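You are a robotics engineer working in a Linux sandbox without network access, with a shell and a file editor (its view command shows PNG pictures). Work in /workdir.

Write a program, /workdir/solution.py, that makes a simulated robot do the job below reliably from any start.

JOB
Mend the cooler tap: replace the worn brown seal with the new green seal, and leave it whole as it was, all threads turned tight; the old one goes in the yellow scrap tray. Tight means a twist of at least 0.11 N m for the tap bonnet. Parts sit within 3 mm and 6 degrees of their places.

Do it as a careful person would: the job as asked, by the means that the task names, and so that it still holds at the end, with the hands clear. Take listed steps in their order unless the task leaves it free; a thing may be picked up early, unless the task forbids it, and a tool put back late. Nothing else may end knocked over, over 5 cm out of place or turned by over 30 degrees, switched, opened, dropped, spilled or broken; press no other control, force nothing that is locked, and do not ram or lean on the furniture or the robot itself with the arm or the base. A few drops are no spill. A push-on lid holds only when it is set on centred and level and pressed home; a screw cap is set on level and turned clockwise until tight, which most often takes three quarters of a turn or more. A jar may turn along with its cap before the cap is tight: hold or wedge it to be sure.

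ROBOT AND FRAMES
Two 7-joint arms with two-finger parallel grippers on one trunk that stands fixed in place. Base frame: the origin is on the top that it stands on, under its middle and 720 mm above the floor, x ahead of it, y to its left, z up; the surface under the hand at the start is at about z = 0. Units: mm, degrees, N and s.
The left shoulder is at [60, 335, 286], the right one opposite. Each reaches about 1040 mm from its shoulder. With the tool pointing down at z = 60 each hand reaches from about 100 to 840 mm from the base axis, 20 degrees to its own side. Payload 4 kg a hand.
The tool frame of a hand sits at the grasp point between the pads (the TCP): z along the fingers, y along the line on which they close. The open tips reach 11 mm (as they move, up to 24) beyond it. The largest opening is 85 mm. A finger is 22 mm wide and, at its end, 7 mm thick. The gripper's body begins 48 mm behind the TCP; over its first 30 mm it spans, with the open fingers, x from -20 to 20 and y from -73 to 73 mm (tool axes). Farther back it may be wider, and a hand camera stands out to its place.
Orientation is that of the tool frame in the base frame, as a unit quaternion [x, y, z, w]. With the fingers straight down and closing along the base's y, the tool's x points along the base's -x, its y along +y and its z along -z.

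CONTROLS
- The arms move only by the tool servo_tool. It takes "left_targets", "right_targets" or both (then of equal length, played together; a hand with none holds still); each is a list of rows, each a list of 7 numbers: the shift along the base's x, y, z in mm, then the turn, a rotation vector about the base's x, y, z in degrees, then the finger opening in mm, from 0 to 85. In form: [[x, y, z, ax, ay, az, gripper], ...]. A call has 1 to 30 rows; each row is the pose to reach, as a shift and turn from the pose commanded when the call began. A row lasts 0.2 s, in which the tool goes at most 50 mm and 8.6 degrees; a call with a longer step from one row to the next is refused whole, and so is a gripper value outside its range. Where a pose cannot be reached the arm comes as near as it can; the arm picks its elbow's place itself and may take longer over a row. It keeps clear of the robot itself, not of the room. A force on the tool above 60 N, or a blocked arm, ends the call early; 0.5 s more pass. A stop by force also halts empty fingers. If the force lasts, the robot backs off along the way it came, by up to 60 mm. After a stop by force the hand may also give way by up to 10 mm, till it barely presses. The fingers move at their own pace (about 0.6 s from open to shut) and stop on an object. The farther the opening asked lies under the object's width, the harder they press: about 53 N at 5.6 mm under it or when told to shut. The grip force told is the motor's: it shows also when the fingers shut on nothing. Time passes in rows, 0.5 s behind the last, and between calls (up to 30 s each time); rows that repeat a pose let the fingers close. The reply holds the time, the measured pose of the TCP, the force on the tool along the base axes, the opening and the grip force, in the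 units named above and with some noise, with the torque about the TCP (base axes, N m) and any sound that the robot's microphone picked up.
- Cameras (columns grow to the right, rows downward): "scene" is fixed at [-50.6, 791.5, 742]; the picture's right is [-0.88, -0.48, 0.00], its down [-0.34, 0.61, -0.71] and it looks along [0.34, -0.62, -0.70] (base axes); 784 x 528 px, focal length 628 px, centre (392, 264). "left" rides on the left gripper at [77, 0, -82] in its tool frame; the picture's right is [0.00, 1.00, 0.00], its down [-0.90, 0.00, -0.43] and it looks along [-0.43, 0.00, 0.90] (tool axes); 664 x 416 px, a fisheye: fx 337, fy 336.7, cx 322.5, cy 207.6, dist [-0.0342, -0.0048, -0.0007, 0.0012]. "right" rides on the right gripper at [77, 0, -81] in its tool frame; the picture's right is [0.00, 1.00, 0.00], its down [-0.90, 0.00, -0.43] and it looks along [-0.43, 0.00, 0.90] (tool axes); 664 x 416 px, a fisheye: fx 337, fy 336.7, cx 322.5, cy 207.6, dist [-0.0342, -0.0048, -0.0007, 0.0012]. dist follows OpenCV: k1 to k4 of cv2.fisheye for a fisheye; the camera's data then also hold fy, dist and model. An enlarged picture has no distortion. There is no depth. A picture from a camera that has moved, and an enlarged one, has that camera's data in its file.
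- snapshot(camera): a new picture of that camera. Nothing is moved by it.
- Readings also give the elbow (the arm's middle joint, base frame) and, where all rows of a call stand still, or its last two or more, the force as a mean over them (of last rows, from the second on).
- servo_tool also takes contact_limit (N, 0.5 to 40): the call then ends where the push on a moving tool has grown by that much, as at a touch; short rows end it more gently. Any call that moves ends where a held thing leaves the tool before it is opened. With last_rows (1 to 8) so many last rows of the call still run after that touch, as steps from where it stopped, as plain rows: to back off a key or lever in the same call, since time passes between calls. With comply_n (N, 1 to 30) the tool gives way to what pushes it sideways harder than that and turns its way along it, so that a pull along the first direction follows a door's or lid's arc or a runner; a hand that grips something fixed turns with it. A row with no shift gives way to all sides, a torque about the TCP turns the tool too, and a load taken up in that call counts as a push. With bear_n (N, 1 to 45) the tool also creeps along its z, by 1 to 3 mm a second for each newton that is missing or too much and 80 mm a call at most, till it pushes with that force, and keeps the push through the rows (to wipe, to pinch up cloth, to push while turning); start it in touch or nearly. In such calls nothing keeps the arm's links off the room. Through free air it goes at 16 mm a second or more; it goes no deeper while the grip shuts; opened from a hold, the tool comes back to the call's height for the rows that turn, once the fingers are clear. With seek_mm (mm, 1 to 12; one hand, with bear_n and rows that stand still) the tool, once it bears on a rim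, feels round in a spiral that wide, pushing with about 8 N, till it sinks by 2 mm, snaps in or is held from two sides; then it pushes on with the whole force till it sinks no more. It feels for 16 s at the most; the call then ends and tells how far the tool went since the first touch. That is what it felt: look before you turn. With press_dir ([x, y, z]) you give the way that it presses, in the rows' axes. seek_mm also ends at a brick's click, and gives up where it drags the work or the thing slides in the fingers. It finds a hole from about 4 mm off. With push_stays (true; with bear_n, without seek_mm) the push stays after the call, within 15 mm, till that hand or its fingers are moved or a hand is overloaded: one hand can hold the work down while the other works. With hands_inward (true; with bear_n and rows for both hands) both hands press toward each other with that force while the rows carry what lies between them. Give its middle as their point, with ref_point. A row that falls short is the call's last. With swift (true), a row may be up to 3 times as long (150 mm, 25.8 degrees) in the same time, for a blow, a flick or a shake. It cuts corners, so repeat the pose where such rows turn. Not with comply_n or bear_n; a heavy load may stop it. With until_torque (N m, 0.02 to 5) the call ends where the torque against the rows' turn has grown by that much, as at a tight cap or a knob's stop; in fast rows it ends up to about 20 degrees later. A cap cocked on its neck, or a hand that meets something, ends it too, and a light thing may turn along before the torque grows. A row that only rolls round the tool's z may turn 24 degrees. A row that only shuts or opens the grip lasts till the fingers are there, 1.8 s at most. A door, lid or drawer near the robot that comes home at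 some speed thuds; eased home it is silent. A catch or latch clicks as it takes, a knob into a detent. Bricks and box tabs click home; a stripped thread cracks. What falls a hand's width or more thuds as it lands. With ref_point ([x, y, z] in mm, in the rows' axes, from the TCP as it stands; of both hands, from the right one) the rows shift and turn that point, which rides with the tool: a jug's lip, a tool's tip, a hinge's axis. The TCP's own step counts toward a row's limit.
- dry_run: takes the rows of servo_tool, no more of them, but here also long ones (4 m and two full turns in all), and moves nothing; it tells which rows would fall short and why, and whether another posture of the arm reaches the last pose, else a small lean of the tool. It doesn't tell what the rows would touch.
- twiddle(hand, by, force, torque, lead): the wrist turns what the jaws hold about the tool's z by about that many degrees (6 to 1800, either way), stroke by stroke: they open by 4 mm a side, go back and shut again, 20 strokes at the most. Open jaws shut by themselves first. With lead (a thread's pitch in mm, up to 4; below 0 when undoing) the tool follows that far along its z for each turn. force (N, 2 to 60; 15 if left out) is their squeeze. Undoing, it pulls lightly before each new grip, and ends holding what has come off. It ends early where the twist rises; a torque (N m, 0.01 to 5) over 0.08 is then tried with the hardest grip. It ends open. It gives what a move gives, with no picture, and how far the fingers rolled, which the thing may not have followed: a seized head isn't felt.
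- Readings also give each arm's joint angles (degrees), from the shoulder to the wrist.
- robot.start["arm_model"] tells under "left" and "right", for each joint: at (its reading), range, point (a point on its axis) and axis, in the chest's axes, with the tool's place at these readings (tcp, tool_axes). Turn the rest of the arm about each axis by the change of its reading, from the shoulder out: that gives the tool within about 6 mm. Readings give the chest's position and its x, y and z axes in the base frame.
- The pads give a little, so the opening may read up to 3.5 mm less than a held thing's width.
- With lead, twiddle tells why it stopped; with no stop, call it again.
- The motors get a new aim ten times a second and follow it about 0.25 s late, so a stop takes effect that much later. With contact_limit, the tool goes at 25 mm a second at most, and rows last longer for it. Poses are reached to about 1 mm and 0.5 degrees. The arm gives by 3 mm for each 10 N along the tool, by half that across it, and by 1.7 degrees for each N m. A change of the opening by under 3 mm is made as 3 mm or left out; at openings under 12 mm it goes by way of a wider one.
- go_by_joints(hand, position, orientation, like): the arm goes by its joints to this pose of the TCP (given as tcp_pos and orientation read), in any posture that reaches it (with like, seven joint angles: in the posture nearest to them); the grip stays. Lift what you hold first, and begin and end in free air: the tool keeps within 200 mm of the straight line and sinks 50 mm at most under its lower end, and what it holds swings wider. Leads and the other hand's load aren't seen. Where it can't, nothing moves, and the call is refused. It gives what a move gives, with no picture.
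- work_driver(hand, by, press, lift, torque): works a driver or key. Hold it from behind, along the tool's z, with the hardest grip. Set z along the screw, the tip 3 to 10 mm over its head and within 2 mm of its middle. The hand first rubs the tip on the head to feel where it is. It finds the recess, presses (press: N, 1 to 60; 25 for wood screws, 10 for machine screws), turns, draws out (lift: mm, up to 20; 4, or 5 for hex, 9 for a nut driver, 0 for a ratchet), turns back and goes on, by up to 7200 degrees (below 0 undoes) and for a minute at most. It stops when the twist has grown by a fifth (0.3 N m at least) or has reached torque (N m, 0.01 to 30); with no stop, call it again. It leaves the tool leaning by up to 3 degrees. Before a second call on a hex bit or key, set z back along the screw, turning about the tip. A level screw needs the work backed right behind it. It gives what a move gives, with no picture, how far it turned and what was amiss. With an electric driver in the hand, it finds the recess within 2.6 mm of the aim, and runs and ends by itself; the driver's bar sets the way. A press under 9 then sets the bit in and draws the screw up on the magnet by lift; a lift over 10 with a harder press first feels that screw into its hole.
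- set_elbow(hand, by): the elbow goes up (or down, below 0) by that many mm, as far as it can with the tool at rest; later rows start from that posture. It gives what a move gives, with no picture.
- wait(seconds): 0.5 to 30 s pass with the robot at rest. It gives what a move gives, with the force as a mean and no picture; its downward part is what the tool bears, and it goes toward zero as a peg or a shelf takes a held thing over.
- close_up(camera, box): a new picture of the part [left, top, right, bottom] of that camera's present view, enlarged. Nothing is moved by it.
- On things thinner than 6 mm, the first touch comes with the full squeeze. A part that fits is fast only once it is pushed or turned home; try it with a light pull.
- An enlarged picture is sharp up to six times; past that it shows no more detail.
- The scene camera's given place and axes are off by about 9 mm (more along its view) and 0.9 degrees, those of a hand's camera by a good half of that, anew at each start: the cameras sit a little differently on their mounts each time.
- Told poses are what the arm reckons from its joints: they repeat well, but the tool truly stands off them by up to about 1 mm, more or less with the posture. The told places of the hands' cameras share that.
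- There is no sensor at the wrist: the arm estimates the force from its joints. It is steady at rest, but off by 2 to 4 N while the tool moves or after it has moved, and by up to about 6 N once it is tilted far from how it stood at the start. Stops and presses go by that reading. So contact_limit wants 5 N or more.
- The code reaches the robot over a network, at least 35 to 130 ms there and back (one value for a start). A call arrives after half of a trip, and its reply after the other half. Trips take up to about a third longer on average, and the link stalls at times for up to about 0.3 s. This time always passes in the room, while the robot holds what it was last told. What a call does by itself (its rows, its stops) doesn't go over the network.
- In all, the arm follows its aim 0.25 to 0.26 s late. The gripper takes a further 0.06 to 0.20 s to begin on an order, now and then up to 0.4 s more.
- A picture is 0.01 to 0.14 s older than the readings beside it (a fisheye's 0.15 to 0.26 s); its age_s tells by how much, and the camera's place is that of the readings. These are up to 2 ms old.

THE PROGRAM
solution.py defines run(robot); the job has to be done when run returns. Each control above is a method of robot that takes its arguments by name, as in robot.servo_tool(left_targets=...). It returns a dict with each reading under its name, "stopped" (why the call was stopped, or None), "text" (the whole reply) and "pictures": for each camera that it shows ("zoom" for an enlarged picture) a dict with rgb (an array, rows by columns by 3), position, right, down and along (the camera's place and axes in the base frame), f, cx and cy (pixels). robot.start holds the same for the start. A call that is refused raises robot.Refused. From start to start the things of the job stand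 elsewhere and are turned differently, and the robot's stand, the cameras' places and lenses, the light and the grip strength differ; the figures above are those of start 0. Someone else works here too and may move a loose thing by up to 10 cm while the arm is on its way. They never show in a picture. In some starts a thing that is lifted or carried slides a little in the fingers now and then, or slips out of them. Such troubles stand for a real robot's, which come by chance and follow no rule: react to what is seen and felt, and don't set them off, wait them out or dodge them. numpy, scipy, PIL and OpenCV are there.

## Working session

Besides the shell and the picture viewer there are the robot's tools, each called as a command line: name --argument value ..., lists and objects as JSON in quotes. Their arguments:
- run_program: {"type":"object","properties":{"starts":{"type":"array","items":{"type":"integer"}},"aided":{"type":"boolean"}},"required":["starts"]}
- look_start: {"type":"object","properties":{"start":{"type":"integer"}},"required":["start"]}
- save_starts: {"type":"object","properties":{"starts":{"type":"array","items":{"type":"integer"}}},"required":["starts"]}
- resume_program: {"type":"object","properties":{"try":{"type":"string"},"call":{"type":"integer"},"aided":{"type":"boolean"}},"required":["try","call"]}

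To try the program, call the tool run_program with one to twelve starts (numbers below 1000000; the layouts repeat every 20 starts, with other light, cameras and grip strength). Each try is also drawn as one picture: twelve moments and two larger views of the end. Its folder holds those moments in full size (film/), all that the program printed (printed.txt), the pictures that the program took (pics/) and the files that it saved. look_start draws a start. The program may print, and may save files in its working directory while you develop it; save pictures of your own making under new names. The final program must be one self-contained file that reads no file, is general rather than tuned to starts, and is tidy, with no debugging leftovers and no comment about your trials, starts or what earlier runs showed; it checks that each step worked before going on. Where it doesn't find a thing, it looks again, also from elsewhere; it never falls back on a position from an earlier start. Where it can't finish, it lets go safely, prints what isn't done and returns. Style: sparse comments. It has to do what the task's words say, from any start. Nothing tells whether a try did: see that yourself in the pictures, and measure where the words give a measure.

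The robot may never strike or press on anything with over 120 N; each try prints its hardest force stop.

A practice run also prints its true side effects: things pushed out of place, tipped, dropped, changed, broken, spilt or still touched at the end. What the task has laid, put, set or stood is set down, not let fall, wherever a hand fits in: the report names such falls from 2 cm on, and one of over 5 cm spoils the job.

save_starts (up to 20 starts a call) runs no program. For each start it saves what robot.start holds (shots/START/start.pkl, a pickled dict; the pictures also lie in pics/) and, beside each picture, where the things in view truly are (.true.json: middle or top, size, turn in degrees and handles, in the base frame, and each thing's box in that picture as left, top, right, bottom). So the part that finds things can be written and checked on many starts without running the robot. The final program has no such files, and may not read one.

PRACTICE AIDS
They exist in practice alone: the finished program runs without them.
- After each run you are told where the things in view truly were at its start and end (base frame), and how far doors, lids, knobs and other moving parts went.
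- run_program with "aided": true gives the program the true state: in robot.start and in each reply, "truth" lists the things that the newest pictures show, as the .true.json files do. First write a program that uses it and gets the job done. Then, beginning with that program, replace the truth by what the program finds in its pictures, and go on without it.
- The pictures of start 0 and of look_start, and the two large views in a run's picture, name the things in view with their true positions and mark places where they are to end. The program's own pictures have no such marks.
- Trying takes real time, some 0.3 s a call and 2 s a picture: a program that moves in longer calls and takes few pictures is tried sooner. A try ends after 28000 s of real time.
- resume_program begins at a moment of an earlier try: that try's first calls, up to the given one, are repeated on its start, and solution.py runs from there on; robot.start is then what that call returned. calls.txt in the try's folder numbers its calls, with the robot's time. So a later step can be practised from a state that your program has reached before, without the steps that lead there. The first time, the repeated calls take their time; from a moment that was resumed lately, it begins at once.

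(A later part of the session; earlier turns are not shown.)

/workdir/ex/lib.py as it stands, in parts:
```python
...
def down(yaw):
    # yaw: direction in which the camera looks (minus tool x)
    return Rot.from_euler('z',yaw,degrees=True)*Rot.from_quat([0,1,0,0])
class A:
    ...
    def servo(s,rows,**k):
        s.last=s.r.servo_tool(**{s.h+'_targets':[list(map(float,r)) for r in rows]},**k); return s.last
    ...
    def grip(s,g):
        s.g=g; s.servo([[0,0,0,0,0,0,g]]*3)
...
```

```bash
cd /workdir; cat > ex/e6.py <<'E'
def run(robot):
    a=A(robot,'right'); T=np.array([350,-62,0.]); a.g=0
    def sh(tag):
        l=a.last; print(tag,'yaw',round((a.R*down(0).inv()).as_euler('zyx',degrees=True)[0],2),'j7',l['right_joint angles'][6],'Tz',l['right_torque'][2],'Fz',l['right_ft_force'][2],l['stopped'] or '',l.get('heard',''))
    a.grip(0); sh('grip')
    a.servo([[0,0,0.1*i,0,0,15*i,0] for i in range(1,5)]); sh('undo60')
    for i in range(20):
        a.servo([[0,0,-0.07,0,0,-8,0]]*2); sh('tw%d'%(8*i+8-60))
    a.grip(60); sh('open')
    for rows in ([[0,0,100,0,0,0,60],[-231,338,100,0,0,0,60],[-231,338,-30,0,0,0,60]],[[0,0,100,0,0,0,60],[0,600,100,0,0,0,60]],[[0,0,100,0,0,-170,60]],[[0,0,100,0,0,0,60],[-112,362,100,0,0,0,60],[-112,362,0,0,0,0,60]],[[0,0,100,0,0,0,60],[-112,-288,100,0,0,0,60],[-112,-288,0,0,0,0,60]],[[0,0,100,0,0,0,60],[-300,62,100,0,0,0,60],[-300,62,0,0,0,0,60]]):
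        t=time.time(); r=robot.dry_run(right_targets=rows); print(round(time.time()-t,2),{k:v for k,v in r.items() if k!='truth'})
    print(a.last.keys())
E
cat ex/lib.py ex/e6.py > solution.py; sed -n 135,140p runs/007_start11/calls.txt
```

```text
135 270.8 s servo_tool
136 270.9 s close_up
137 338.5 s twiddle
138 353.3 s twiddle
139 353.4 s snapshot
140 353.5 s close_up
```

resume_program --try "007_start11" --call 138 --aided true

```text
start 11: the program ran to its end; ended at 379 s after 29 calls; force stops 0; side effects: none; picture: runs/008_start11/film.png
truly, at the start (base frame, mm): new green seal middle [165.0, -83.0, 31.0], turned 141.0 degrees; tap bonnet middle [350.0, -62.0, 69.0], turned 0.0 degrees; blue tap paddle middle [350.0, -83.0, 97.0], turned 0.0 degrees; yellow scrap tray inside top [570.0, -42.0, 4.0], turned 0.0 degrees; cooler tap leaflet middle [337.0, 202.0, 133.0], turned 2.0 degrees; yellow scrap tray middle [570.0, -42.0, 13.0], turned 0.0 degrees
truly, at the end (base frame, mm): new green seal middle [349.0, -62.0, 71.0], turned 111.0 degrees; tap bonnet middle [350.0, -62.0, 69.0], turned 27.0 degrees; blue tap paddle middle [435.0, -215.0, 10.0], turned -45.0 degrees; worn brown seal middle [570.0, -43.0, 35.0], turned 1.0 degrees; yellow scrap tray inside top [570.0, -42.0, 4.0], turned 0.0 degrees; yellow scrap tray middle [570.0, -42.0, 13.0], turned 0.0 degrees; cooler tap leaflet middle [337.0, 202.0, 133.0], turned 2.0 degrees
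arm; short by 508.0 mm and 0.0 degrees; no clear posture reaches the last pose from here)', 'pictures': {}}
0.16 {'stopped': None, 'text': 'right hand would fall short: row 1 (row 1: joint 6, 7 at its end (1 is at the shoulder); short by 87.0 mm and 148.0 degrees; another posture of the arm reaches the last pose)', 'right hand would fall short': 'row 1 (row 1: joint 6, 7 at its end (1 is at the shoulder); short by 87.0 mm and 148.0 degrees; another posture of the arm reaches the last pose)', 'pictures': {}}
0.15 {'stopped': None, 'text': 'right hand would fall short: row 2, 3 (row 2: joint 6, 7 at its end (1 is at the shoulder); short by 278.0 mm and 0.0 degrees; another posture of the arm reaches the last pose)', 'right hand would fall short': 'row 2, 3 (row 2: joint 6, 7 at its end (1 is at the shoulder); short by 278.0 mm and 0.0 degrees; another posture of the arm reaches the last pose)', 'pictures': {}}
0.17 {'stopped': None, 'text': 'right hand would fall short: row 3 (row 3: joint 4 at its end (1 is at the shoulder); short by 74.0 mm and 0.0 degrees; no clear posture reaches the last pose from here; it does with the tool turned by [-9.0, 12.0, 0.0] degrees about the base axes)', 'right hand would fall short': 'row 3 (row 3: joint 4 at its end (1 is at the shoulder); short by 74.0 mm and 0.0 degrees; no clear posture reaches the last pose from here; it does with the tool turned by [-9.0, 12.0, 0.0] degrees about the base axes)', 'pictures': {}}
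0.18 {'stopped': None, 'text': "right hand would fall short: row 2, 3 (row 2: the arm would meet the robot's body; short by 217.0 mm and 0.0 degrees; no clear posture reaches the last pose from here; it does with the tool turned by [-19.0, 23.0, 0.0] degrees about the base axes)", 'right hand would fall short': "row 2, 3 (row 2: the arm would meet the robot's body; short by 217.0 mm and 0.0 degrees; no clear posture reaches the last pose from here; it does with the tool turned by [-19.0, 23.0, 0.0] degrees about the base axes)", 'pictures': {}}
dict_keys(['stopped', 'text', 'time', 'left_tcp_pos', 'left_orientation', 'left_ft_force', 'left_mean force', 'left_torque', 'left_grip_width', 'left_grasp_force', 'left_joint angles', 'left_elbow', 'right_tcp_pos', 'right_orientation', 'right_ft_force', 'right_mean force', 'right_torque', 'right_grip_width', 'right_grasp_force', 'right_joint angles', 'right_elbow', "right joints allow a turn about the tool's z of", 'chest position', 'chest axes', 'truth', 'pictures'])
```

```bash
cd /workdir; head -26 runs/008_start11/printed.txt
```

```text
grip yaw 93.81 j7 -106.3 Tz 0.05 Fz 0.9  
undo60 yaw 153.87 j7 -62.7 Tz 0.01 Fz 0.7  
tw-52 yaw 145.7 j7 -68.9 Tz 0.02 Fz -1.0  
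tw-44 yaw 137.69 j7 -75.0 Tz 0.05 Fz -0.4  
tw-36 yaw 129.59 j7 -81.2 Tz -0.01 Fz -0.4  
tw-28 yaw 121.85 j7 -87.2 Tz 0.1 Fz -0.4  
tw-20 yaw 113.83 j7 -93.3 Tz 0.06 Fz 1.2  
tw-12 yaw 105.78 j7 -99.5 Tz 0.12 Fz 0.9  
tw-4 yaw 98.11 j7 -105.5 Tz 0.18 Fz 0.0  
tw4 yaw 90.0 j7 -111.8 Tz 0.22 Fz 1.1  
tw12 yaw 82.3 j7 -117.7 Tz 0.31 Fz 0.2  
tw20 yaw 73.9 j7 -123.8 Tz 0.16 Fz 3.6  
tw28 yaw 67.32 j7 -129.1 Tz 0.92 Fz 3.6  
tw36 yaw 58.57 j7 -136.2 Tz 0.48 Fz 0.1  
tw44 yaw 50.06 j7 -142.6 Tz 0.17 Fz 0.2  
tw52 yaw 42.45 j7 -148.5 Tz 0.32 Fz 0.8  
tw60 yaw 34.55 j7 -154.8 Tz 0.71 Fz -0.7  
tw68 yaw 26.24 j7 -161.7 Tz 0.4 Fz 0.5  
tw76 yaw 17.95 j7 -165.9 Tz 0.3 Fz 2.4  
tw84 yaw 10.67 j7 -169.3 Tz 0.51 Fz 4.5  
tw92 yaw 2.75 j7 -173.6 Tz 0.69 Fz 3.5  
tw100 yaw -5.96 j7 -174.8 Tz 0.38 Fz 4.0  
open yaw -5.96 j7 -174.8 Tz 0.07 Fz 0.6  
0.19 {'stopped': None, 'text': 'right hand would fall short: row 2, 3 (row 2: joint 6, 7 at its end (1 is at the shoulder); short by 295.0 mm and 0.0 degrees; no clear posture reaches the last pose from here)', 'right hand would fall short': 'row 2, 3 (row 2: joint 6, 7 at its end (1 is at the shoulder); short by 295.0 mm and 0.0 degrees; no clear posture reaches the last pose from here)', 'pictures': {}}
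0.19 {'stopped': None, 'text': 'right hand would fall short: row 2 (row 2: the arm would meet the other arm; short by 508.0 mm and 0.0 degrees; no clear posture reaches the last pose from here)', 'right hand would fall short': 'row 2 (row 2: the arm would meet the other arm; short by 508.0 mm and 0.0 degrees; no clear posture reaches the last pose from here)', 'pictures': {}}
0.16 {'stopped': None, 'text': 'right hand would fall short: row 1 (row 1: joint 6, 7 at its end (1 is at the shoulder); short by 87.0 mm and 148.0 degrees; another posture of the arm reaches the last pose)', 'right hand would fall short': 'row 1 (row 1: joint 6, 7 at its end (1 is at the shoulder); short by 87.0 mm and 148.0 degrees; another posture of the arm reaches the last pose)', 'pictures': {}}
```

```bash
cd /workdir; cat > ex/e7.py <<'E'
import numpy as np, time, pickle
from scipy.spatial.transform import Rotation as Rot
DOWN=Rot.from_quat([0,1,0,0])
def down(yaw): return Rot.from_euler('z',yaw,degrees=True)*DOWN
class Lost(Exception): pass
class A:
    def __init__(s,robot,h):
        s.r=robot; s.h=h; s.last=robot.start; s.cp=s.p; s.yaw=0; s.g=85; s.held=None; s.rel=None; s.log=[]; s.T={}
        s.note(robot.start)
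    @property
    def p(s): return np.array(s.last[s.h+'_tcp_pos'],float)
    @property
    def R(s): return Rot.from_quat(s.last[s.h+'_orientation'])
    def note(s,r):
        for t in r.get('truth',[]):
            if 'centre' not in t or t['name']=='thing': continue
            o=s.T.get(t['name']); s.T[t['name']]=t
            if t['name']==s.held:
                rel=np.r_[s.R.inv().apply(np.array(t['centre'])-s.p),t['tilt']]
                if s.rel is None: s.rel=rel
                elif np.abs(rel-s.rel).max()>1.6: print('SLID',s.last['time'],s.held,s.rel.round(1),rel.round(1),'at',s.p); s.rel=rel
            elif o and t['name']!=getattr(s,'washeld',None) and np.abs(np.array(o['centre'])-t['centre']).max()>12: print('MOVED',s.last['time'],t['name'],o['centre'],t['centre'],t['tilt'],'hand',s.p)
    def show(s,tag=''):
        l=s.last;h=s.h
        print(tag,'t',l['time'],l[h+'_tcp_pos'],'err',(s.p-s.cp).round(1),'F',l[h+'_ft_force'],'Tz',l[h+'_torque'][2],'w',l[h+'_grip_width'],l[h+'_grasp_force'],'j',np.round(l[h+'_joint angles']).astype(int),(l['stopped'] or '')[:90],l.get('heard',''))
    def path(s,pts,step=40,turn=8,rest=0,**k):
        rows=[];p0,y0=s.cp.copy(),s.yaw;p,y=p0,y0
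        for q,w in pts:
            q=np.array(q,float); n=int(max(np.linalg.norm(q-p)/step,abs(w-y)/turn)-1e-6)+1
            rows+=[(p+(q-p)*i/n,y+(w-y)*i/n) for i in range(1,n+1)]; p,y=q,w
        rows+=[rows[-1]]*rest
        for i in range(0,len(rows),30):
            ch=rows[i:i+30]
            s.last=s.r.servo_tool(**{s.h+'_targets':[[*map(float,q-s.cp),0,0,float(w-s.yaw),s.g] for q,w in ch]},**k)
            s.note(s.last)
            s.cp,s.yaw=ch[-1][0].copy(),ch[-1][1]
            if s.last['stopped']:
                s.cp[2]=s.p[2]
                import re
                m=re.search(r'row (\d+)',s.last['stopped']); w=ch[int(m.group(1))-1][1] if m else s.yaw
                s.yaw=w+((s.R*down(w).inv()).as_rotvec(degrees=True)[2] if 'until_torque' in k else 0)
                if 'as was asked' not in s.last['stopped'] and 'until_torque' not in k: print('STOP',s.last['text']); raise Lost()
                return True
    def go(s,p,yaw=None,**k): return s.path([(p,s.yaw if yaw is None else yaw)],**k)
    def z(s,z,**k): return s.go([*s.cp[:2],z],**k)
    def grip(s,g): s.g=g; s.go(s.cp)
    def snap(s,tag):
        r=s.r.snapshot(camera=s.h); s.note(r); s.c=r['pictures'][s.h]
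        s.log.append(dict(tag=tag,pic=s.c,p=s.p,q=s.R.as_quat(),w=s.last[s.h+'_grip_width'],truth=dict(s.T)))
    def zoom(s,P,mm,tag):
        c=s.c; v=s.R.inv().apply(np.array(P)-s.p)-[77,0,-82]; x,y,z=v[1],v@[-.903,0,-.43],v@[-.43,0,.903]
        r=np.hypot(x,y); th=np.arctan2(r,z); u,w=c['cx']+c['f']*th*x/r,c['cy']+c['f']*th*y/r
        h=c['f']*mm/np.linalg.norm(v); H,W=c['rgb'].shape[:2]
        box=[int(max(0,u-h)),int(max(0,w-h)),int(min(W,u+h)),int(min(H,w+h))]
        r=s.r.close_up(camera=s.h,box=box); s.note(r)
        s.log.append(dict(tag=tag,pic=r['pictures']['zoom'],box=box,p=s.p,q=s.R.as_quat(),w=s.last[s.h+'_grip_width'],truth=dict(s.T)))
def job(a):
    T=np.array([*a.T['tap bonnet']['centre'][:2],0.]); B=np.array([60,-330,0])
    bear=lambda P: np.degrees(np.arctan2(P[1]-B[1],P[0]-B[0]))
    mid=bear(T)-135
    near=lambda y,m: m+(y-m+180)%360-180
    py=near(a.T['blue tap paddle']['yaw']+90,mid)
    if abs(py-mid)>120: py=near(py+180,mid)
    Y=bear(T)-40
    for y,z in ((Y,220),(Y-90,220),(Y-180,220),(Y-180,135),(Y-90,135),(Y,135)):
        a.go(T+[0,0,z],y,rest=2,turn=23 if np.allclose(a.cp,T+[0,0,z]) else 8); a.snap('cal')
        if z<200: a.zoom(T+[0,0,100],60,'tap')
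    a.show('cal')
    S=a.T['new green seal']['centre']; tr=a.T['yellow scrap tray']['centre']
    spots=[]
    for P in ([400,-200],[480,-200],[320,-200],[440,-280],[360,-280],[520,-280],[400,-360]) if T[0]>300 else ([330,-120],[330,-40],[330,40],[300,120]):
        if np.hypot(*(np.array(P)-S[:2]))>75 and np.hypot(*(np.array(P)-tr[:2]))>120: spots.append(np.array([*P,0.]))
    def take(name,P,z,op,yaw,top):
        a.g=op; a.go([*P[:2],150],yaw)
        for i in range(3):
            a.go([*P[:2],top+32],rest=2); a.zoom([*P[:2],top-12],45,'look '+name)
            t=a.T[name]; Q=np.array(t['centre'])
            if 'paddle' in name: Q=Q+Rot.from_euler('z',t['yaw'],degrees=True).apply([0,21,0])
            if np.hypot(*(Q[:2]-P[:2]))<1.5: break
            P=Q; a.z(150); a.go([*P[:2],150])
        a.z(z); a.grip(0); a.show('grip '+name); a.held=name; a.rel=None; a.note(a.last)
    def put(P,z,op,yaw,pre=8):
        a.path([([*a.cp[:2],145],a.yaw),([*P[:2],145],yaw),([*P[:2],z+pre],yaw)],rest=2)
        if pre>8: a.zoom(a.p+[0,0,-25],40,'held '+a.held)
        a.z(z-5,step=2.5,contact_limit=6); a.show('put '+a.held)
        if a.p[2]>z+3:
            a.last=a.r.servo_tool(right_targets=[[0,0,0,0,0,0,0]]*5,bear_n=8,seek_mm=3); print(a.last['text'][-400:]); a.cp=a.p; a.show('seek')
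        if op: a.washeld=a.held; a.held=None; a.grip(op); a.z(150)
    take('blue tap paddle',T,113,40,py,107); a.z(123,step=3); put(spots[0],26,40,py)
    take('tap bonnet',T,82,56,mid-140,101); a.held=None
    for i in range(5):
        a.go(a.cp+[0,0,280/120],mid+140,turn=8 if a.slow else 23.5); a.show('undo')
        if i>=3:
            z=a.cp[2]
            if not a.z(z+6,step=2,contact_limit=7): break
            a.z(z)
        a.grip(52); a.go(a.cp,mid-140,turn=23.5); a.grip(0)
    a.held='tap bonnet'; a.rel=None
    put(spots[1],30,60,Y)
    take('tap spring',T,92,35,Y,101); put(spots[2],34,35,Y)
    take('worn brown seal',T,94,30,Y,101); put(a.T['yellow scrap tray']['centre'] if T[0]>300 else spots[3],58 if T[0]>300 else 54,30,Y)
    take('new green seal',np.array(S),54,30,Y,61); put(T,94,30,Y,32)
    take('tap spring',spots[2],34,35,Y,24); put(T,92,35,Y,48)
    take('tap bonnet',spots[1],30,60,Y,35); put(T,91,0,mid+140,45); a.held=None; a.washeld='tap bonnet'
    for i in range(6):
        hit=a.go(a.cp-[0,0,250/120],mid-110,turn=8 if a.slow else 23.5 if i<4 else 8,until_torque=0.5 if i<4 else 0.3); a.show('do'); print(a.T['tap bonnet'])
        a.grip(52); a.show('open')
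        if hit and i>3: break
        a.go(a.cp,mid+140,turn=23.5); a.grip(0)
    a.z(150)
    take('blue tap paddle',spots[0],26,40,py,20); put(T,113,0,py,20)
    a.z(a.cp[2]-14,step=1.5,contact_limit=30); a.show('press'); a.z(113); a.held=None; a.grip(40); a.z(140,rest=2); a.zoom(T+[0,0,100],60,'tap')
def run(robot):
    a=A(robot,'right'); t=time.time()
    robot.servo_tool(left_targets=[[-30*i,20*i,25*i,0,0,0,85] for i in range(1,5)])
    try:
        robot.servo_tool(right_targets=[[0,0,0.2,0,0,-23,85],[0,0,0,0,0,0,85]]); a.slow=False
    except robot.Refused as e: print(e); a.slow=True
    try: job(a)
    except Lost:
        robot.wait(seconds=3); a.snap('lost'); a.note(robot.snapshot(camera='scene')); print(a.T[a.held] if a.held else '')
    finally:
        pickle.dump(a.log,open('log.pkl','wb')); print('real',time.time()-t); print(' '*3000)
E
cp ex/e7.py solution.py
```

```text
(no output)
```

run_program --starts '[2,3,12,13,16,18,1,9]' --aided true

```text
start 2: the program ran to its end; ended at 211 s after 128 calls; force stops 0; side effects: none; picture: runs/009_start2/film.png
truly, at the start (base frame, mm): new green seal middle [444.0, -33.0, 31.0], turned -104.0 degrees; tap bonnet middle [350.0, -62.0, 69.0], turned 0.0 degrees; blue tap paddle middle [350.0, -83.0, 97.0], turned 0.0 degrees; yellow scrap tray inside top [570.0, -42.0, 4.0], turned 0.0 degrees; cooler tap leaflet middle [401.0, 229.0, 133.0], turned 16.0 degrees; yellow scrap tray middle [570.0, -42.0, 13.0], turned 0.0 degrees
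truly, at the end (base frame, mm): new green seal middle [350.0, -62.0, 71.0], turned -104.0 degrees; tap bonnet middle [350.0, -62.0, 69.0], turned 30.0 degrees; blue tap paddle middle [350.0, -83.0, 97.0], turned 1.0 degrees; worn brown seal middle [570.0, -42.0, 35.0], turned 0.0 degrees; yellow scrap tray inside top [570.0, -42.0, 4.0], turned 0.0 degrees; yellow scrap tray middle [570.0, -42.0, 13.0], turned 0.0 degrees; cooler tap leaflet middle [401.0, 229.0, 133.0], turned 16.0 degrees

start 3: the program ran to its end; ended at 222 s after 128 calls; force stops 0; side effects: none; picture: runs/009_start3/film.png
truly, at the start (base frame, mm): new green seal middle [175.0, 21.0, 31.0], turned 116.0 degrees; tap bonnet middle [350.0, -62.0, 69.0], turned 0.0 degrees; blue tap paddle middle [350.0, -83.0, 97.0], turned 0.0 degrees; yellow scrap tray inside top [570.0, -42.0, 4.0], turned 0.0 degrees; cooler tap leaflet middle [433.0, 213.0, 133.0], turned -15.0 degrees; yellow scrap tray middle [570.0, -42.0, 13.0], turned 0.0 degrees
truly, at the end (base frame, mm): new green seal middle [350.0, -62.0, 71.0], turned 116.0 degrees; tap bonnet middle [350.0, -62.0, 69.0], turned -36.0 degrees; blue tap paddle middle [350.0, -84.0, 97.0], turned 0.0 degrees; worn brown seal middle [571.0, -41.0, 35.0], turned 0.0 degrees; yellow scrap tray inside top [570.0, -42.0, 4.0], turned 0.0 degrees; yellow scrap tray middle [570.0, -42.0, 13.0], turned 0.0 degrees; cooler tap leaflet middle [433.0, 213.0, 133.0], turned -15.0 degrees

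start 12: the program ran to its end; ended at 226 s after 128 calls; force stops 0; side effects: none; picture: runs/009_start12/film.png
truly, at the start (base frame, mm): new green seal middle [358.0, -167.0, 31.0], turned -79.0 degrees; tap bonnet middle [350.0, -62.0, 69.0], turned 0.0 degrees; blue tap paddle middle [350.0, -83.0, 97.0], turned 0.0 degrees; yellow scrap tray inside top [570.0, -42.0, 4.0], turned 0.0 degrees; cooler tap leaflet middle [450.0, 174.0, 133.0], turned 11.0 degrees; yellow scrap tray middle [570.0, -42.0, 13.0], turned 0.0 degrees; thing middle [871.0, 129.0, 43.0], turned -90.0 degrees
truly, at the end (base frame, mm): new green seal middle [350.0, -62.0, 71.0], turned -80.0 degrees; tap bonnet middle [350.0, -62.0, 69.0], turned 40.0 degrees; blue tap paddle middle [350.0, -83.0, 97.0], turned -1.0 degrees; worn brown seal middle [571.0, -41.0, 35.0], turned 0.0 degrees; yellow scrap tray inside top [570.0, -42.0, 4.0], turned 0.0 degrees; cooler tap leaflet middle [450.0, 174.0, 133.0], turned 11.0 degrees; yellow scrap tray middle [570.0, -42.0, 13.0], turned 0.0 degrees

start 13: the program ran to its end; ended at 173 s after 89 calls; force stops 0; side effects: none; picture: runs/009_start13/film.png
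truly, at the start (base frame, mm): new green seal middle [234.0, -54.0, 31.0], turned 153.0 degrees; tap bonnet middle [350.0, -62.0, 69.0], turned 0.0 degrees; blue tap paddle middle [350.0, -83.0, 97.0], turned 0.0 degrees; yellow scrap tray inside top [570.0, -42.0, 4.0], turned 0.0 degrees; cooler tap leaflet middle [467.0, 236.0, 133.0], turned -18.0 degrees; yellow scrap tray middle [570.0, -42.0, 13.0], turned 0.0 degrees
truly, at the end (base frame, mm): new green seal middle [234.0, -54.0, 31.0], turned 153.0 degrees; tap spring middle [390.0, -166.0, 7.0], turned -135.0 degrees; tap bonnet middle [480.0, -201.0, 17.0], turned -5.0 degrees; blue tap paddle middle [400.0, -221.0, 10.0], turned 0.0 degrees; worn brown seal middle [532.0, -47.0, 35.0], turned -2.0 degrees; yellow scrap tray inside top [566.0, -42.0, 4.0], turned 0.0 degrees; yellow scrap tray middle [566.0, -42.0, 13.0], turned 0.0 degrees; cooler tap leaflet middle [467.0, 236.0, 133.0], turned -18.0 degrees

start 16: the program ran to its end; ended at 153 s after 90 calls; force stops 1, the hardest at 70 N; side effects: ct bonnet is still touched; picture: runs/009_start16/film.png
truly, at the start (base frame, mm): new green seal middle [360.0, -188.0, 31.0], turned -52.0 degrees; tap bonnet middle [350.0, -62.0, 69.0], turned 0.0 degrees; blue tap paddle middle [350.0, -83.0, 97.0], turned 0.0 degrees; yellow scrap tray inside top [570.0, -42.0, 4.0], turned 0.0 degrees; cooler tap leaflet middle [473.0, 248.0, 133.0], turned -21.0 degrees; yellow scrap tray middle [570.0, -42.0, 13.0], turned 0.0 degrees
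truly, at the end (base frame, mm): new green seal middle [360.0, -188.0, 31.0], turned -52.0 degrees; tap bonnet middle [350.0, -62.0, 69.0], turned 1.0 degrees; blue tap paddle middle [470.0, -224.0, 10.0], turned -20.0 degrees; worn brown seal middle [350.0, -62.0, 71.0], turned -2.0 degrees; yellow scrap tray inside top [570.0, -42.0, 4.0], turned 0.0 degrees; yellow scrap tray middle [570.0, -42.0, 13.0], turned 0.0 degrees; cooler tap leaflet middle [473.0, 248.0, 133.0], turned -21.0 degrees

start 18: the program ran to its end; ended at 219 s after 128 calls; force stops 0; side effects: none; picture: runs/009_start18/film.png
truly, at the start (base frame, mm): new green seal middle [223.0, -22.0, 31.0], turned -98.0 degrees; tap bonnet middle [350.0, -62.0, 69.0], turned 0.0 degrees; blue tap paddle middle [350.0, -83.0, 97.0], turned 0.0 degrees; yellow scrap tray inside top [570.0, -42.0, 4.0], turned 0.0 degrees; cooler tap leaflet middle [415.0, 197.0, 133.0], turned 15.0 degrees; yellow scrap tray middle [570.0, -42.0, 13.0], turned 0.0 degrees
truly, at the end (base frame, mm): new green seal middle [350.0, -62.0, 71.0], turned -98.0 degrees; tap bonnet middle [350.0, -62.0, 69.0], turned 39.0 degrees; blue tap paddle middle [350.0, -83.0, 97.0], turned 1.0 degrees; worn brown seal middle [571.0, -41.0, 35.0], turned 0.0 degrees; yellow scrap tray inside top [570.0, -42.0, 4.0], turned 0.0 degrees; yellow scrap tray middle [570.0, -42.0, 13.0], turned 0.0 degrees; cooler tap leaflet middle [415.0, 197.0, 133.0], turned 15.0 degrees

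start 1: the program ran to its end; ended at 222 s after 129 calls; force stops 0; side effects: none; picture: runs/009_start1/film.png
truly, at the start (base frame, mm): new green seal middle [199.0, 183.0, 31.0], turned 133.0 degrees; tap bonnet middle [188.0, 0.0, 69.0], turned -90.0 degrees; blue tap paddle middle [167.0, 0.0, 97.0], turned -90.0 degrees; yellow scrap tray inside top [208.0, -220.0, 4.0], turned -90.0 degrees; cooler tap leaflet middle [532.0, -87.0, 133.0], turned -89.0 degrees; yellow scrap tray middle [208.0, -220.0, 13.0], turned -90.0 degrees; thing middle [379.0, -521.0, 43.0], turned 180.0 degrees
truly, at the end (base frame, mm): new green seal middle [188.0, 0.0, 71.0], turned 133.0 degrees; tap bonnet middle [188.0, 0.0, 69.0], turned -44.0 degrees; blue tap paddle middle [167.0, -2.0, 97.0], turned -86.0 degrees; worn brown seal middle [300.0, 121.0, 31.0], turned -90.0 degrees; yellow scrap tray inside top [208.0, -220.0, 4.0], turned -90.0 degrees; yellow scrap tray middle [208.0, -220.0, 13.0], turned -90.0 degrees; cooler tap leaflet middle [532.0, -87.0, 133.0], turned -89.0 degrees

start 9: the program ran to its end; ended at 167 s after 93 calls; force stops 0; side effects: none; picture: runs/009_start9/film.png
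truly, at the start (base frame, mm): new green seal middle [196.0, 195.0, 31.0], turned -30.0 degrees; tap bonnet middle [188.0, 0.0, 69.0], turned -90.0 degrees; blue tap paddle middle [167.0, 0.0, 97.0], turned -90.0 degrees; yellow scrap tray inside top [208.0, -220.0, 4.0], turned -90.0 degrees; cooler tap leaflet middle [526.0, -112.0, 133.0], turned -93.0 degrees; yellow scrap tray middle [208.0, -220.0, 13.0], turned -90.0 degrees; thing middle [379.0, -521.0, 43.0], turned 180.0 degrees
truly, at the end (base frame, mm): new green seal middle [196.0, 195.0, 31.0], turned -30.0 degrees; tap spring middle [333.0, 40.0, 12.0], turned -85.0 degrees; tap bonnet middle [328.0, -41.0, 17.0], turned -101.0 degrees; blue tap paddle middle [309.0, -120.0, 10.0], turned -90.0 degrees; worn brown seal middle [286.0, -85.0, 31.0], turned -98.0 degrees; yellow scrap tray inside top [208.0, -220.0, 4.0], turned -90.0 degrees; cooler tap leaflet middle [542.0, -112.0, 133.0], turned -95.0 degrees; yellow scrap tray middle [208.0, -220.0, 13.0], turned -90.0 degrees
```

```bash
cd /workdir; grep -E "SLID|MOVED|STOP|real|seek|rror" runs/009*/printed.txt | cut -c1-250; cut -c1-220 runs/009_start3/printed.txt
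```

```text
runs/009_start1/printed.txt:seek t 126.8 [186.7, -2.0, 94.1] err [0. 0. 0.] F [-0.1, -2.1, 2.0] Tz 0.02 w 5.5 48.4 j [ 27  40 -60 121  50  47  89] stopped in row 5 (right hand): it sank and bears again, or is held from two sides; the com 
runs/009_start1/printed.txt:SLID 213.2 blue tap paddle [21.4  0.6 15.5  0. ] [21.8 -1.8 15.2  2. ] at [187.5  -0.2 132.6]
runs/009_start1/printed.txt:SLID 218.7 blue tap paddle [21.8 -1.8 15.2  2. ] [21.5 -1.8 14.2  0. ] at [188.3  -0.2 111.5]
runs/009_start1/printed.txt:real 250.24755001068115
runs/009_start12/printed.txt:SLID 142.2 tap spring [ 0.1  1.  22.3  0. ] [ 0.5  0.8 20.4  0. ] at [350.5 -61.8  90.4]
runs/009_start12/printed.txt:real 246.0272867679596
runs/009_start13/printed.txt:seek t 134.1 [532.3, -46.3, 57.5] err [0. 0. 0.] F [1.2, -3.0, 8.0] Tz 0.39 w 5.6 42.6 j [175 -79  94  84  78  87 103]  
runs/009_start13/printed.txt:SLID 143.8 new green seal [86.2  0.4 94.4  0. ] [201.4  11.5 166.7   0. ] at [435.7 -60.8 197.5]
runs/009_start13/printed.txt:SLID 147.4 new green seal [201.4  11.5 166.7   0. ] [201.8  12.2 129.7   0. ] at [436.2 -60.9 160.5]
runs/009_start13/printed.txt:seek t 160.0 [436.2, -59.5, 80.3] err [0. 0. 0.] F [-0.9, -0.1, 1.6] Tz 0.44 w 0.0 36.4 j [172 -69  96 103  71  78  90]  
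runs/009_start13/printed.txt:SLID 169.4 tap spring [-0.7 -0.3 21.7  0. ] [ -37.3 -104.9  128.8   88. ] at [350.  -60.7 140.5]
runs/009_start13/printed.txt:STOP time: 169.4
runs/009_start13/printed.txt:SLID 169.4 tap spring [ -37.3 -104.9  128.8   88. ] [ -36.2 -108.9  131.7   90. ] at [350.  -60.7 140.5]
runs/009_start13/printed.txt:real 187.34066605567932
runs/009_start16/printed.txt:SLID 24.6 blue tap paddle [17.4 -7.3 25.1  0. ] [21.  -2.6 25.   1. ] at [ 480.7 -202.4   35.1]
runs/009_start16/printed.txt:seek t 42.6 [477.4, -203.9, 34.7] err [0. 0. 0.] F [1.4, -2.8, 9.2] Tz -0.08 w 19.6 53.3 j [  28   40   17  109  -20   34 -116]  
runs/009_start16/printed.txt:SLID 96.6 tap bonnet [ -34.5 -289.2  -36.9    0. ] [ -35.1 -289.   -45.8    0. ] at [ 477.9 -323.6   23.9]
runs/009_start16/printed.txt:SLID 122.4 worn brown seal [-21.6 -54.   22.5   0. ] [-236.4 -106.8   -5.5    0. ] at [608.3 -86.   65.8]
runs/009_start16/printed.txt:SLID 124.1 worn brown seal [-236.4 -106.8   -5.5    0. ] [-236.2 -106.4  -18.9    0. ] at [608.  -85.3  52.4]
runs/009_start16/printed.txt:SLID 134.4 new green seal [-21.5 -53.8  23.    0. ] [-53.7  68.2  95.5   0. ] at [ 388.3 -105.6  126.2]
runs/009_start16/printed.txt:SLID 138.0 new green seal [-53.7  68.2  95.5   0. ] [-53.4  68.1  58.8   0. ] at [ 388.2 -105.8   89.3]
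runs/009_start16/printed.txt:STOP time: 149.6
runs/009_start16/printed.txt:real 160.1160659790039
runs/009_start18/printed.txt:SLID 215.1 blue tap paddle [-20.3  -0.1  15.3   0. ] [-21.   -0.3  13.7   0. ] at [350.2 -62.  110.7]
runs/009_start18/printed.txt:real 239.23409128189087
runs/009_start2/printed.txt:real 232.63989639282227
runs/009_start3/printed.txt:real 246.58830285072327
runs/009_start9/printed.txt:SLID 89.7 tap spring [-0.2 -0.7 22.2  0. ] [-0.2 -0.1 27.7  1. ] at [329.7  40.   41.7]
runs/009_start9/printed.txt:seek t 108.0 [333.1, 40.1, 39.4] err [0. 0. 0.] F [-1.1, 2.1, 7.7] Tz -0.05 w 14.0 34.4 j [ 20  57 -57 102  58  55 106]  
runs/009_start9/printed.txt:seek t 133.3 [292.7, 109.2, 55.7] err [0. 0. 0.] F [1.7, -0.9, 0.6] Tz 0.08 w 5.6 32.7 j [ 55  43 -11  94  11  43 138]  
runs/009_start9/printed.txt:SLID 143.0 new green seal [ 44.2 121.9  -7.2   0. ] [-58.6 288.5  61.4   0. ] at [284.6 -85.9  91.8]
runs/009_start9/printed.txt:SLID 146.6 new green seal [-58.6 288.5  61.4   0. ] [-59.  288.5  24.1   0. ] at [284.1 -86.   54.5]
runs/009_start9/printed.txt:MOVED 147.7 worn brown seal [286.0, -85.0, 61.0] [288.0, -82.0, 31.0] 6 hand [284.  -86.   54.5]
runs/009_start9/printed.txt:MOVED 151.6 cooler tap leaflet [526.0, -112.0, 133.0] [539.0, -113.0, 133.0] 0 hand [425.6 -45.8  22.7]
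runs/009_start9/printed.txt:SLID 163.0 tap spring [ 46.4 118.9  11.9   0. ] [ 42.6 121.7  81.    0. ] at [429.1 -46.   92.9]
runs/009_start9/printed.txt:STOP time: 163.0
runs/009_start9/printed.txt:real 189.40584111213684
cal t 15.3 [350.5, -62.2, 135.0] err [ 0.5 -0.2  0. ] F [0.9, -0.6, 2.6] Tz 0.01 w 85.2 0.1 j [ -2  51 -78 109  55  68  87]  
grip blue tap paddle t 21.8 [349.9, -62.0, 113.3] err [-0.1  0.   0.3] F [1.7, -0.9, 0.8] Tz 0.08 w 20.0 50.4 j [  7  39 -53 111  40  51   8]  
put blue tap paddle t 27.5 [399.8, -200.0, 26.4] err [-0.2  0.   0. ] F [0.1, -0.4, 2.0] Tz 0.03 w 20.0 51.1 j [ -9  45 -43 121  55  36  16] stopped in row 6 (right hand): the force on the tool changed by as much as was 
grip tap bonnet t 37.5 [349.4, -62.3, 82.1] err [-0.6 -0.3  0.1] F [-0.1, -3.5, 1.2] Tz 0.04 w 38.4 50.7 j [  30   32  -17  114   15   36 -109]  
undo t 42.3 [350.6, -62.4, 84.7] err [ 0.6 -0.4  0.4] F [3.0, -3.7, 1.0] Tz 0.05 w 38.4 50.9 j [ -2  66 -85 113  70  77 120]  
undo t 53.1 [350.2, -62.4, 86.6] err [ 0.2 -0.4 -0.1] F [-2.6, -5.5, -1.3] Tz -0.05 w 38.7 50.7 j [  1  52 -69 113  58  60 130]  
undo t 64.9 [350.1, -62.6, 89.3] err [ 0.1 -0.6  0.3] F [-4.1, -5.8, -1.2] Tz 0.0 w 38.0 50.9 j [  1  51 -68 112  57  59 132]  
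undo t 75.6 [350.1, -62.4, 91.8] err [ 0.1 -0.4  0.5] F [-1.7, -6.4, 0.4] Tz 0.04 w 38.7 51.0 j [  0  53 -71 112  59  62 130]  
put tap bonnet t 81.7 [480.5, -199.6, 30.3] err [0.5 0.4 0. ] F [0.7, -1.9, 1.8] Tz 0.02 w 38.7 50.7 j [-17  57 -57 106  60  54 114] stopped in row 6 (right hand): the force on the tool changed by as much as was asked; t
grip tap spring t 89.2 [350.1, -61.6, 92.1] err [0.1 0.4 0.1] F [-0.4, -1.8, 2.7] Tz 0.03 w 15.2 50.8 j [  4  45 -60 112  50  54  92]  
put tap spring t 93.8 [320.4, -200.0, 33.5] err [0.4 0.  0. ] F [0.0, -1.8, 0.9] Tz -0.02 w 15.2 51.0 j [-10  44 -53 134  68  37  87] stopped in row 6 (right hand): the force on the tool changed by as much as was asked; 
grip worn brown seal t 100.8 [350.1, -61.6, 93.9] err [ 0.1  0.4 -0.1] F [0.4, -1.7, 0.1] Tz 0.1 w 5.6 49.0 j [  4  45 -59 112  49  53  93]  
put worn brown seal t 105.7 [570.6, -41.4, 57.6] err [0.6 0.6 0. ] F [-1.0, -1.9, 1.3] Tz 0.11 w 5.6 48.9 j [  6  64 -54  72  51  69 121] stopped in row 6 (right hand): the force on the tool changed by as much as was ask
grip new green seal t 114.1 [175.1, 21.4, 53.7] err [ 0.1  0.4 -0.3] F [0.5, -3.4, 0.6] Tz 0.01 w 5.6 48.6 j [ 38  44 -50 119  52  42  61]  
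put new green seal t 120.6 [350.2, -61.6, 93.7] err [0.2 0.4 0. ] F [0.3, -3.0, 1.8] Tz 0.01 w 5.6 48.7 j [  5  44 -58 112  48  52  94] stopped in row 15 (right hand): the force on the tool changed by as much as was aske
grip tap spring t 127.6 [319.9, -199.6, 34.4] err [-0.1  0.4  0.4] F [2.1, -2.2, 1.7] Tz 0.08 w 15.2 51.0 j [ -8  42 -49 134  65  34  89]  
put tap spring t 135.5 [350.3, -61.7, 90.1] err [0.3 0.3 0. ] F [0.0, -1.2, 5.7] Tz 0.04 w 15.2 51.1 j [  6  44 -56 112  48  51  95] stopped in row 22 (right hand): the force on the tool changed by as much as was asked; 
grip tap bonnet t 145.3 [480.2, -199.3, 29.6] err [ 0.2  0.7 -0.4] F [-0.7, -1.3, 2.7] Tz -0.02 w 38.7 50.7 j [-15  54 -52 106  57  51 116]  
put tap bonnet t 152.7 [350.0, -61.5, 93.5] err [0.  0.5 0. ] F [-0.4, 0.1, 1.7] Tz 0.06 w 38.7 51.1 j [  2  50 -67 112  55  59 133] stopped in row 19 (right hand): the force on the tool changed by as much as was asked; 
do t 156.4 [349.6, -62.6, 89.2] err [-0.4 -0.6 -2.2] F [-1.5, -7.3, -4.6] Tz 0.09 w 38.4 51.0 j [ 86  47  69 116 -53  58 -13]  
{'name': 'tap bonnet', 'centre': [350.0, -62.0, 77.0], 'size': [39.0, 39.0, 34.0], 'yaw': 150.0, 'tilt': 0, 'foot_top_z': [60.0, 94.0]}
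open t 158.2 [349.6, -62.4, 89.3] err [-0.4 -0.4 -2.1] F [0.9, -2.8, -0.2] Tz 0.16 w 52.4 0.1 j [ 86  47  69 116 -53  58 -13]  
do t 167.4 [348.5, -62.0, 89.8] err [-1.5  0.   0.5] F [-6.3, -5.3, 3.8] Tz 0.05 w 38.0 49.8 j [ 87  49  72 116 -55  61 -11]  
{'name': 'tap bonnet', 'centre': [350.0, -62.0, 75.0], 'size': [39.0, 39.0, 34.0], 'yaw': -101.0, 'tilt': 0, 'foot_top_z': [57.0, 92.0]}
open t 169.2 [348.6, -62.0, 89.8] err [-1.4  0.   0.5] F [0.7, -3.0, 1.0] Tz 0.08 w 52.0 0.0 j [ 88  49  72 116 -55  60 -11]  
do t 178.2 [349.0, -62.2, 87.4] err [-1.  -0.2  0.1] F [-5.7, -6.4, 1.4] Tz 0.05 w 38.7 50.4 j [ 86  46  67 115 -52  57 -14]  
{'name': 'tap bonnet', 'centre': [350.0, -62.0, 73.0], 'size': [39.0, 39.0, 34.0], 'yaw': 9.0, 'tilt': 0, 'foot_top_z': [55.0, 90.0]}
open t 180.0 [349.1, -62.1, 87.5] err [-0.9 -0.1  0.2] F [1.0, -2.4, 1.3] Tz 0.11 w 52.8 0.0 j [ 86  46  67 116 -52  57 -14]  
do t 189.7 [348.9, -62.3, 85.2] err [-1.1 -0.3  0. ] F [-1.7, -6.9, 1.0] Tz 0.12 w 38.4 50.6 j [ 86  47  68 116 -54  57 -12]  
{'name': 'tap bonnet', 'centre': [350.0, -62.0, 71.0], 'size': [39.0, 39.0, 34.0], 'yaw': 117.0, 'tilt': 0, 'foot_top_z': [53.0, 88.0]}
open t 191.6 [349.0, -62.2, 85.3] err [-1.  -0.2  0.1] F [-0.2, -3.2, 1.2] Tz 0.08 w 52.0 0.0 j [ 86  47  68 116 -54  57 -13]  
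do t 202.0 [350.6, -60.8, 84.4] err [0.6 1.2 0. ] F [-0.1, -1.3, 0.1] Tz -0.02 w 38.0 48.7 j [ 22  34 -30 113  26  39  -1] stopped in row 22 (right hand): the torque grew by the amount asked; the commanded pose is 
{'name': 'tap bonnet', 'centre': [350.0, -62.0, 69.0], 'size': [39.0, 39.0, 34.0], 'yaw': -36.0, 'tilt': 0, 'foot_top_z': [52.0, 87.0]}
open t 203.0 [350.1, -62.0, 84.3] err [ 0.1  0.  -0.1] F [0.5, -1.6, -0.5] Tz 0.05 w 51.6 0.2 j [ 22  34 -30 113  26  40  -1]  
grip blue tap paddle t 210.5 [400.4, -199.3, 25.6] err [ 0.4  0.7 -0.4] F [1.3, -2.9, 0.8] Tz 0.08 w 20.0 50.6 j [  3  39 -26 121  38  27  32]  
put blue tap paddle t 215.7 [350.2, -61.1, 113.6] err [0.2 0.9 0. ] F [-1.1, -2.2, 2.3] Tz 0.08 w 20.0 50.6 j [ 17  32 -37 111  27  45  21] stopped in row 10 (right hand): the force on the tool changed by as much as was 
press t 218.4 [350.2, -61.1, 113.6] err [0.2 0.9 0. ] F [-1.3, -4.3, 2.4] Tz -0.04 w 20.0 50.5 j [ 17  32 -37 111  27  45  21] stopped in row 10 (right hand): the force on the tool changed by as much as was asked; the 
real 246.58830285072327
                                                                                                                                                                                                                            
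```

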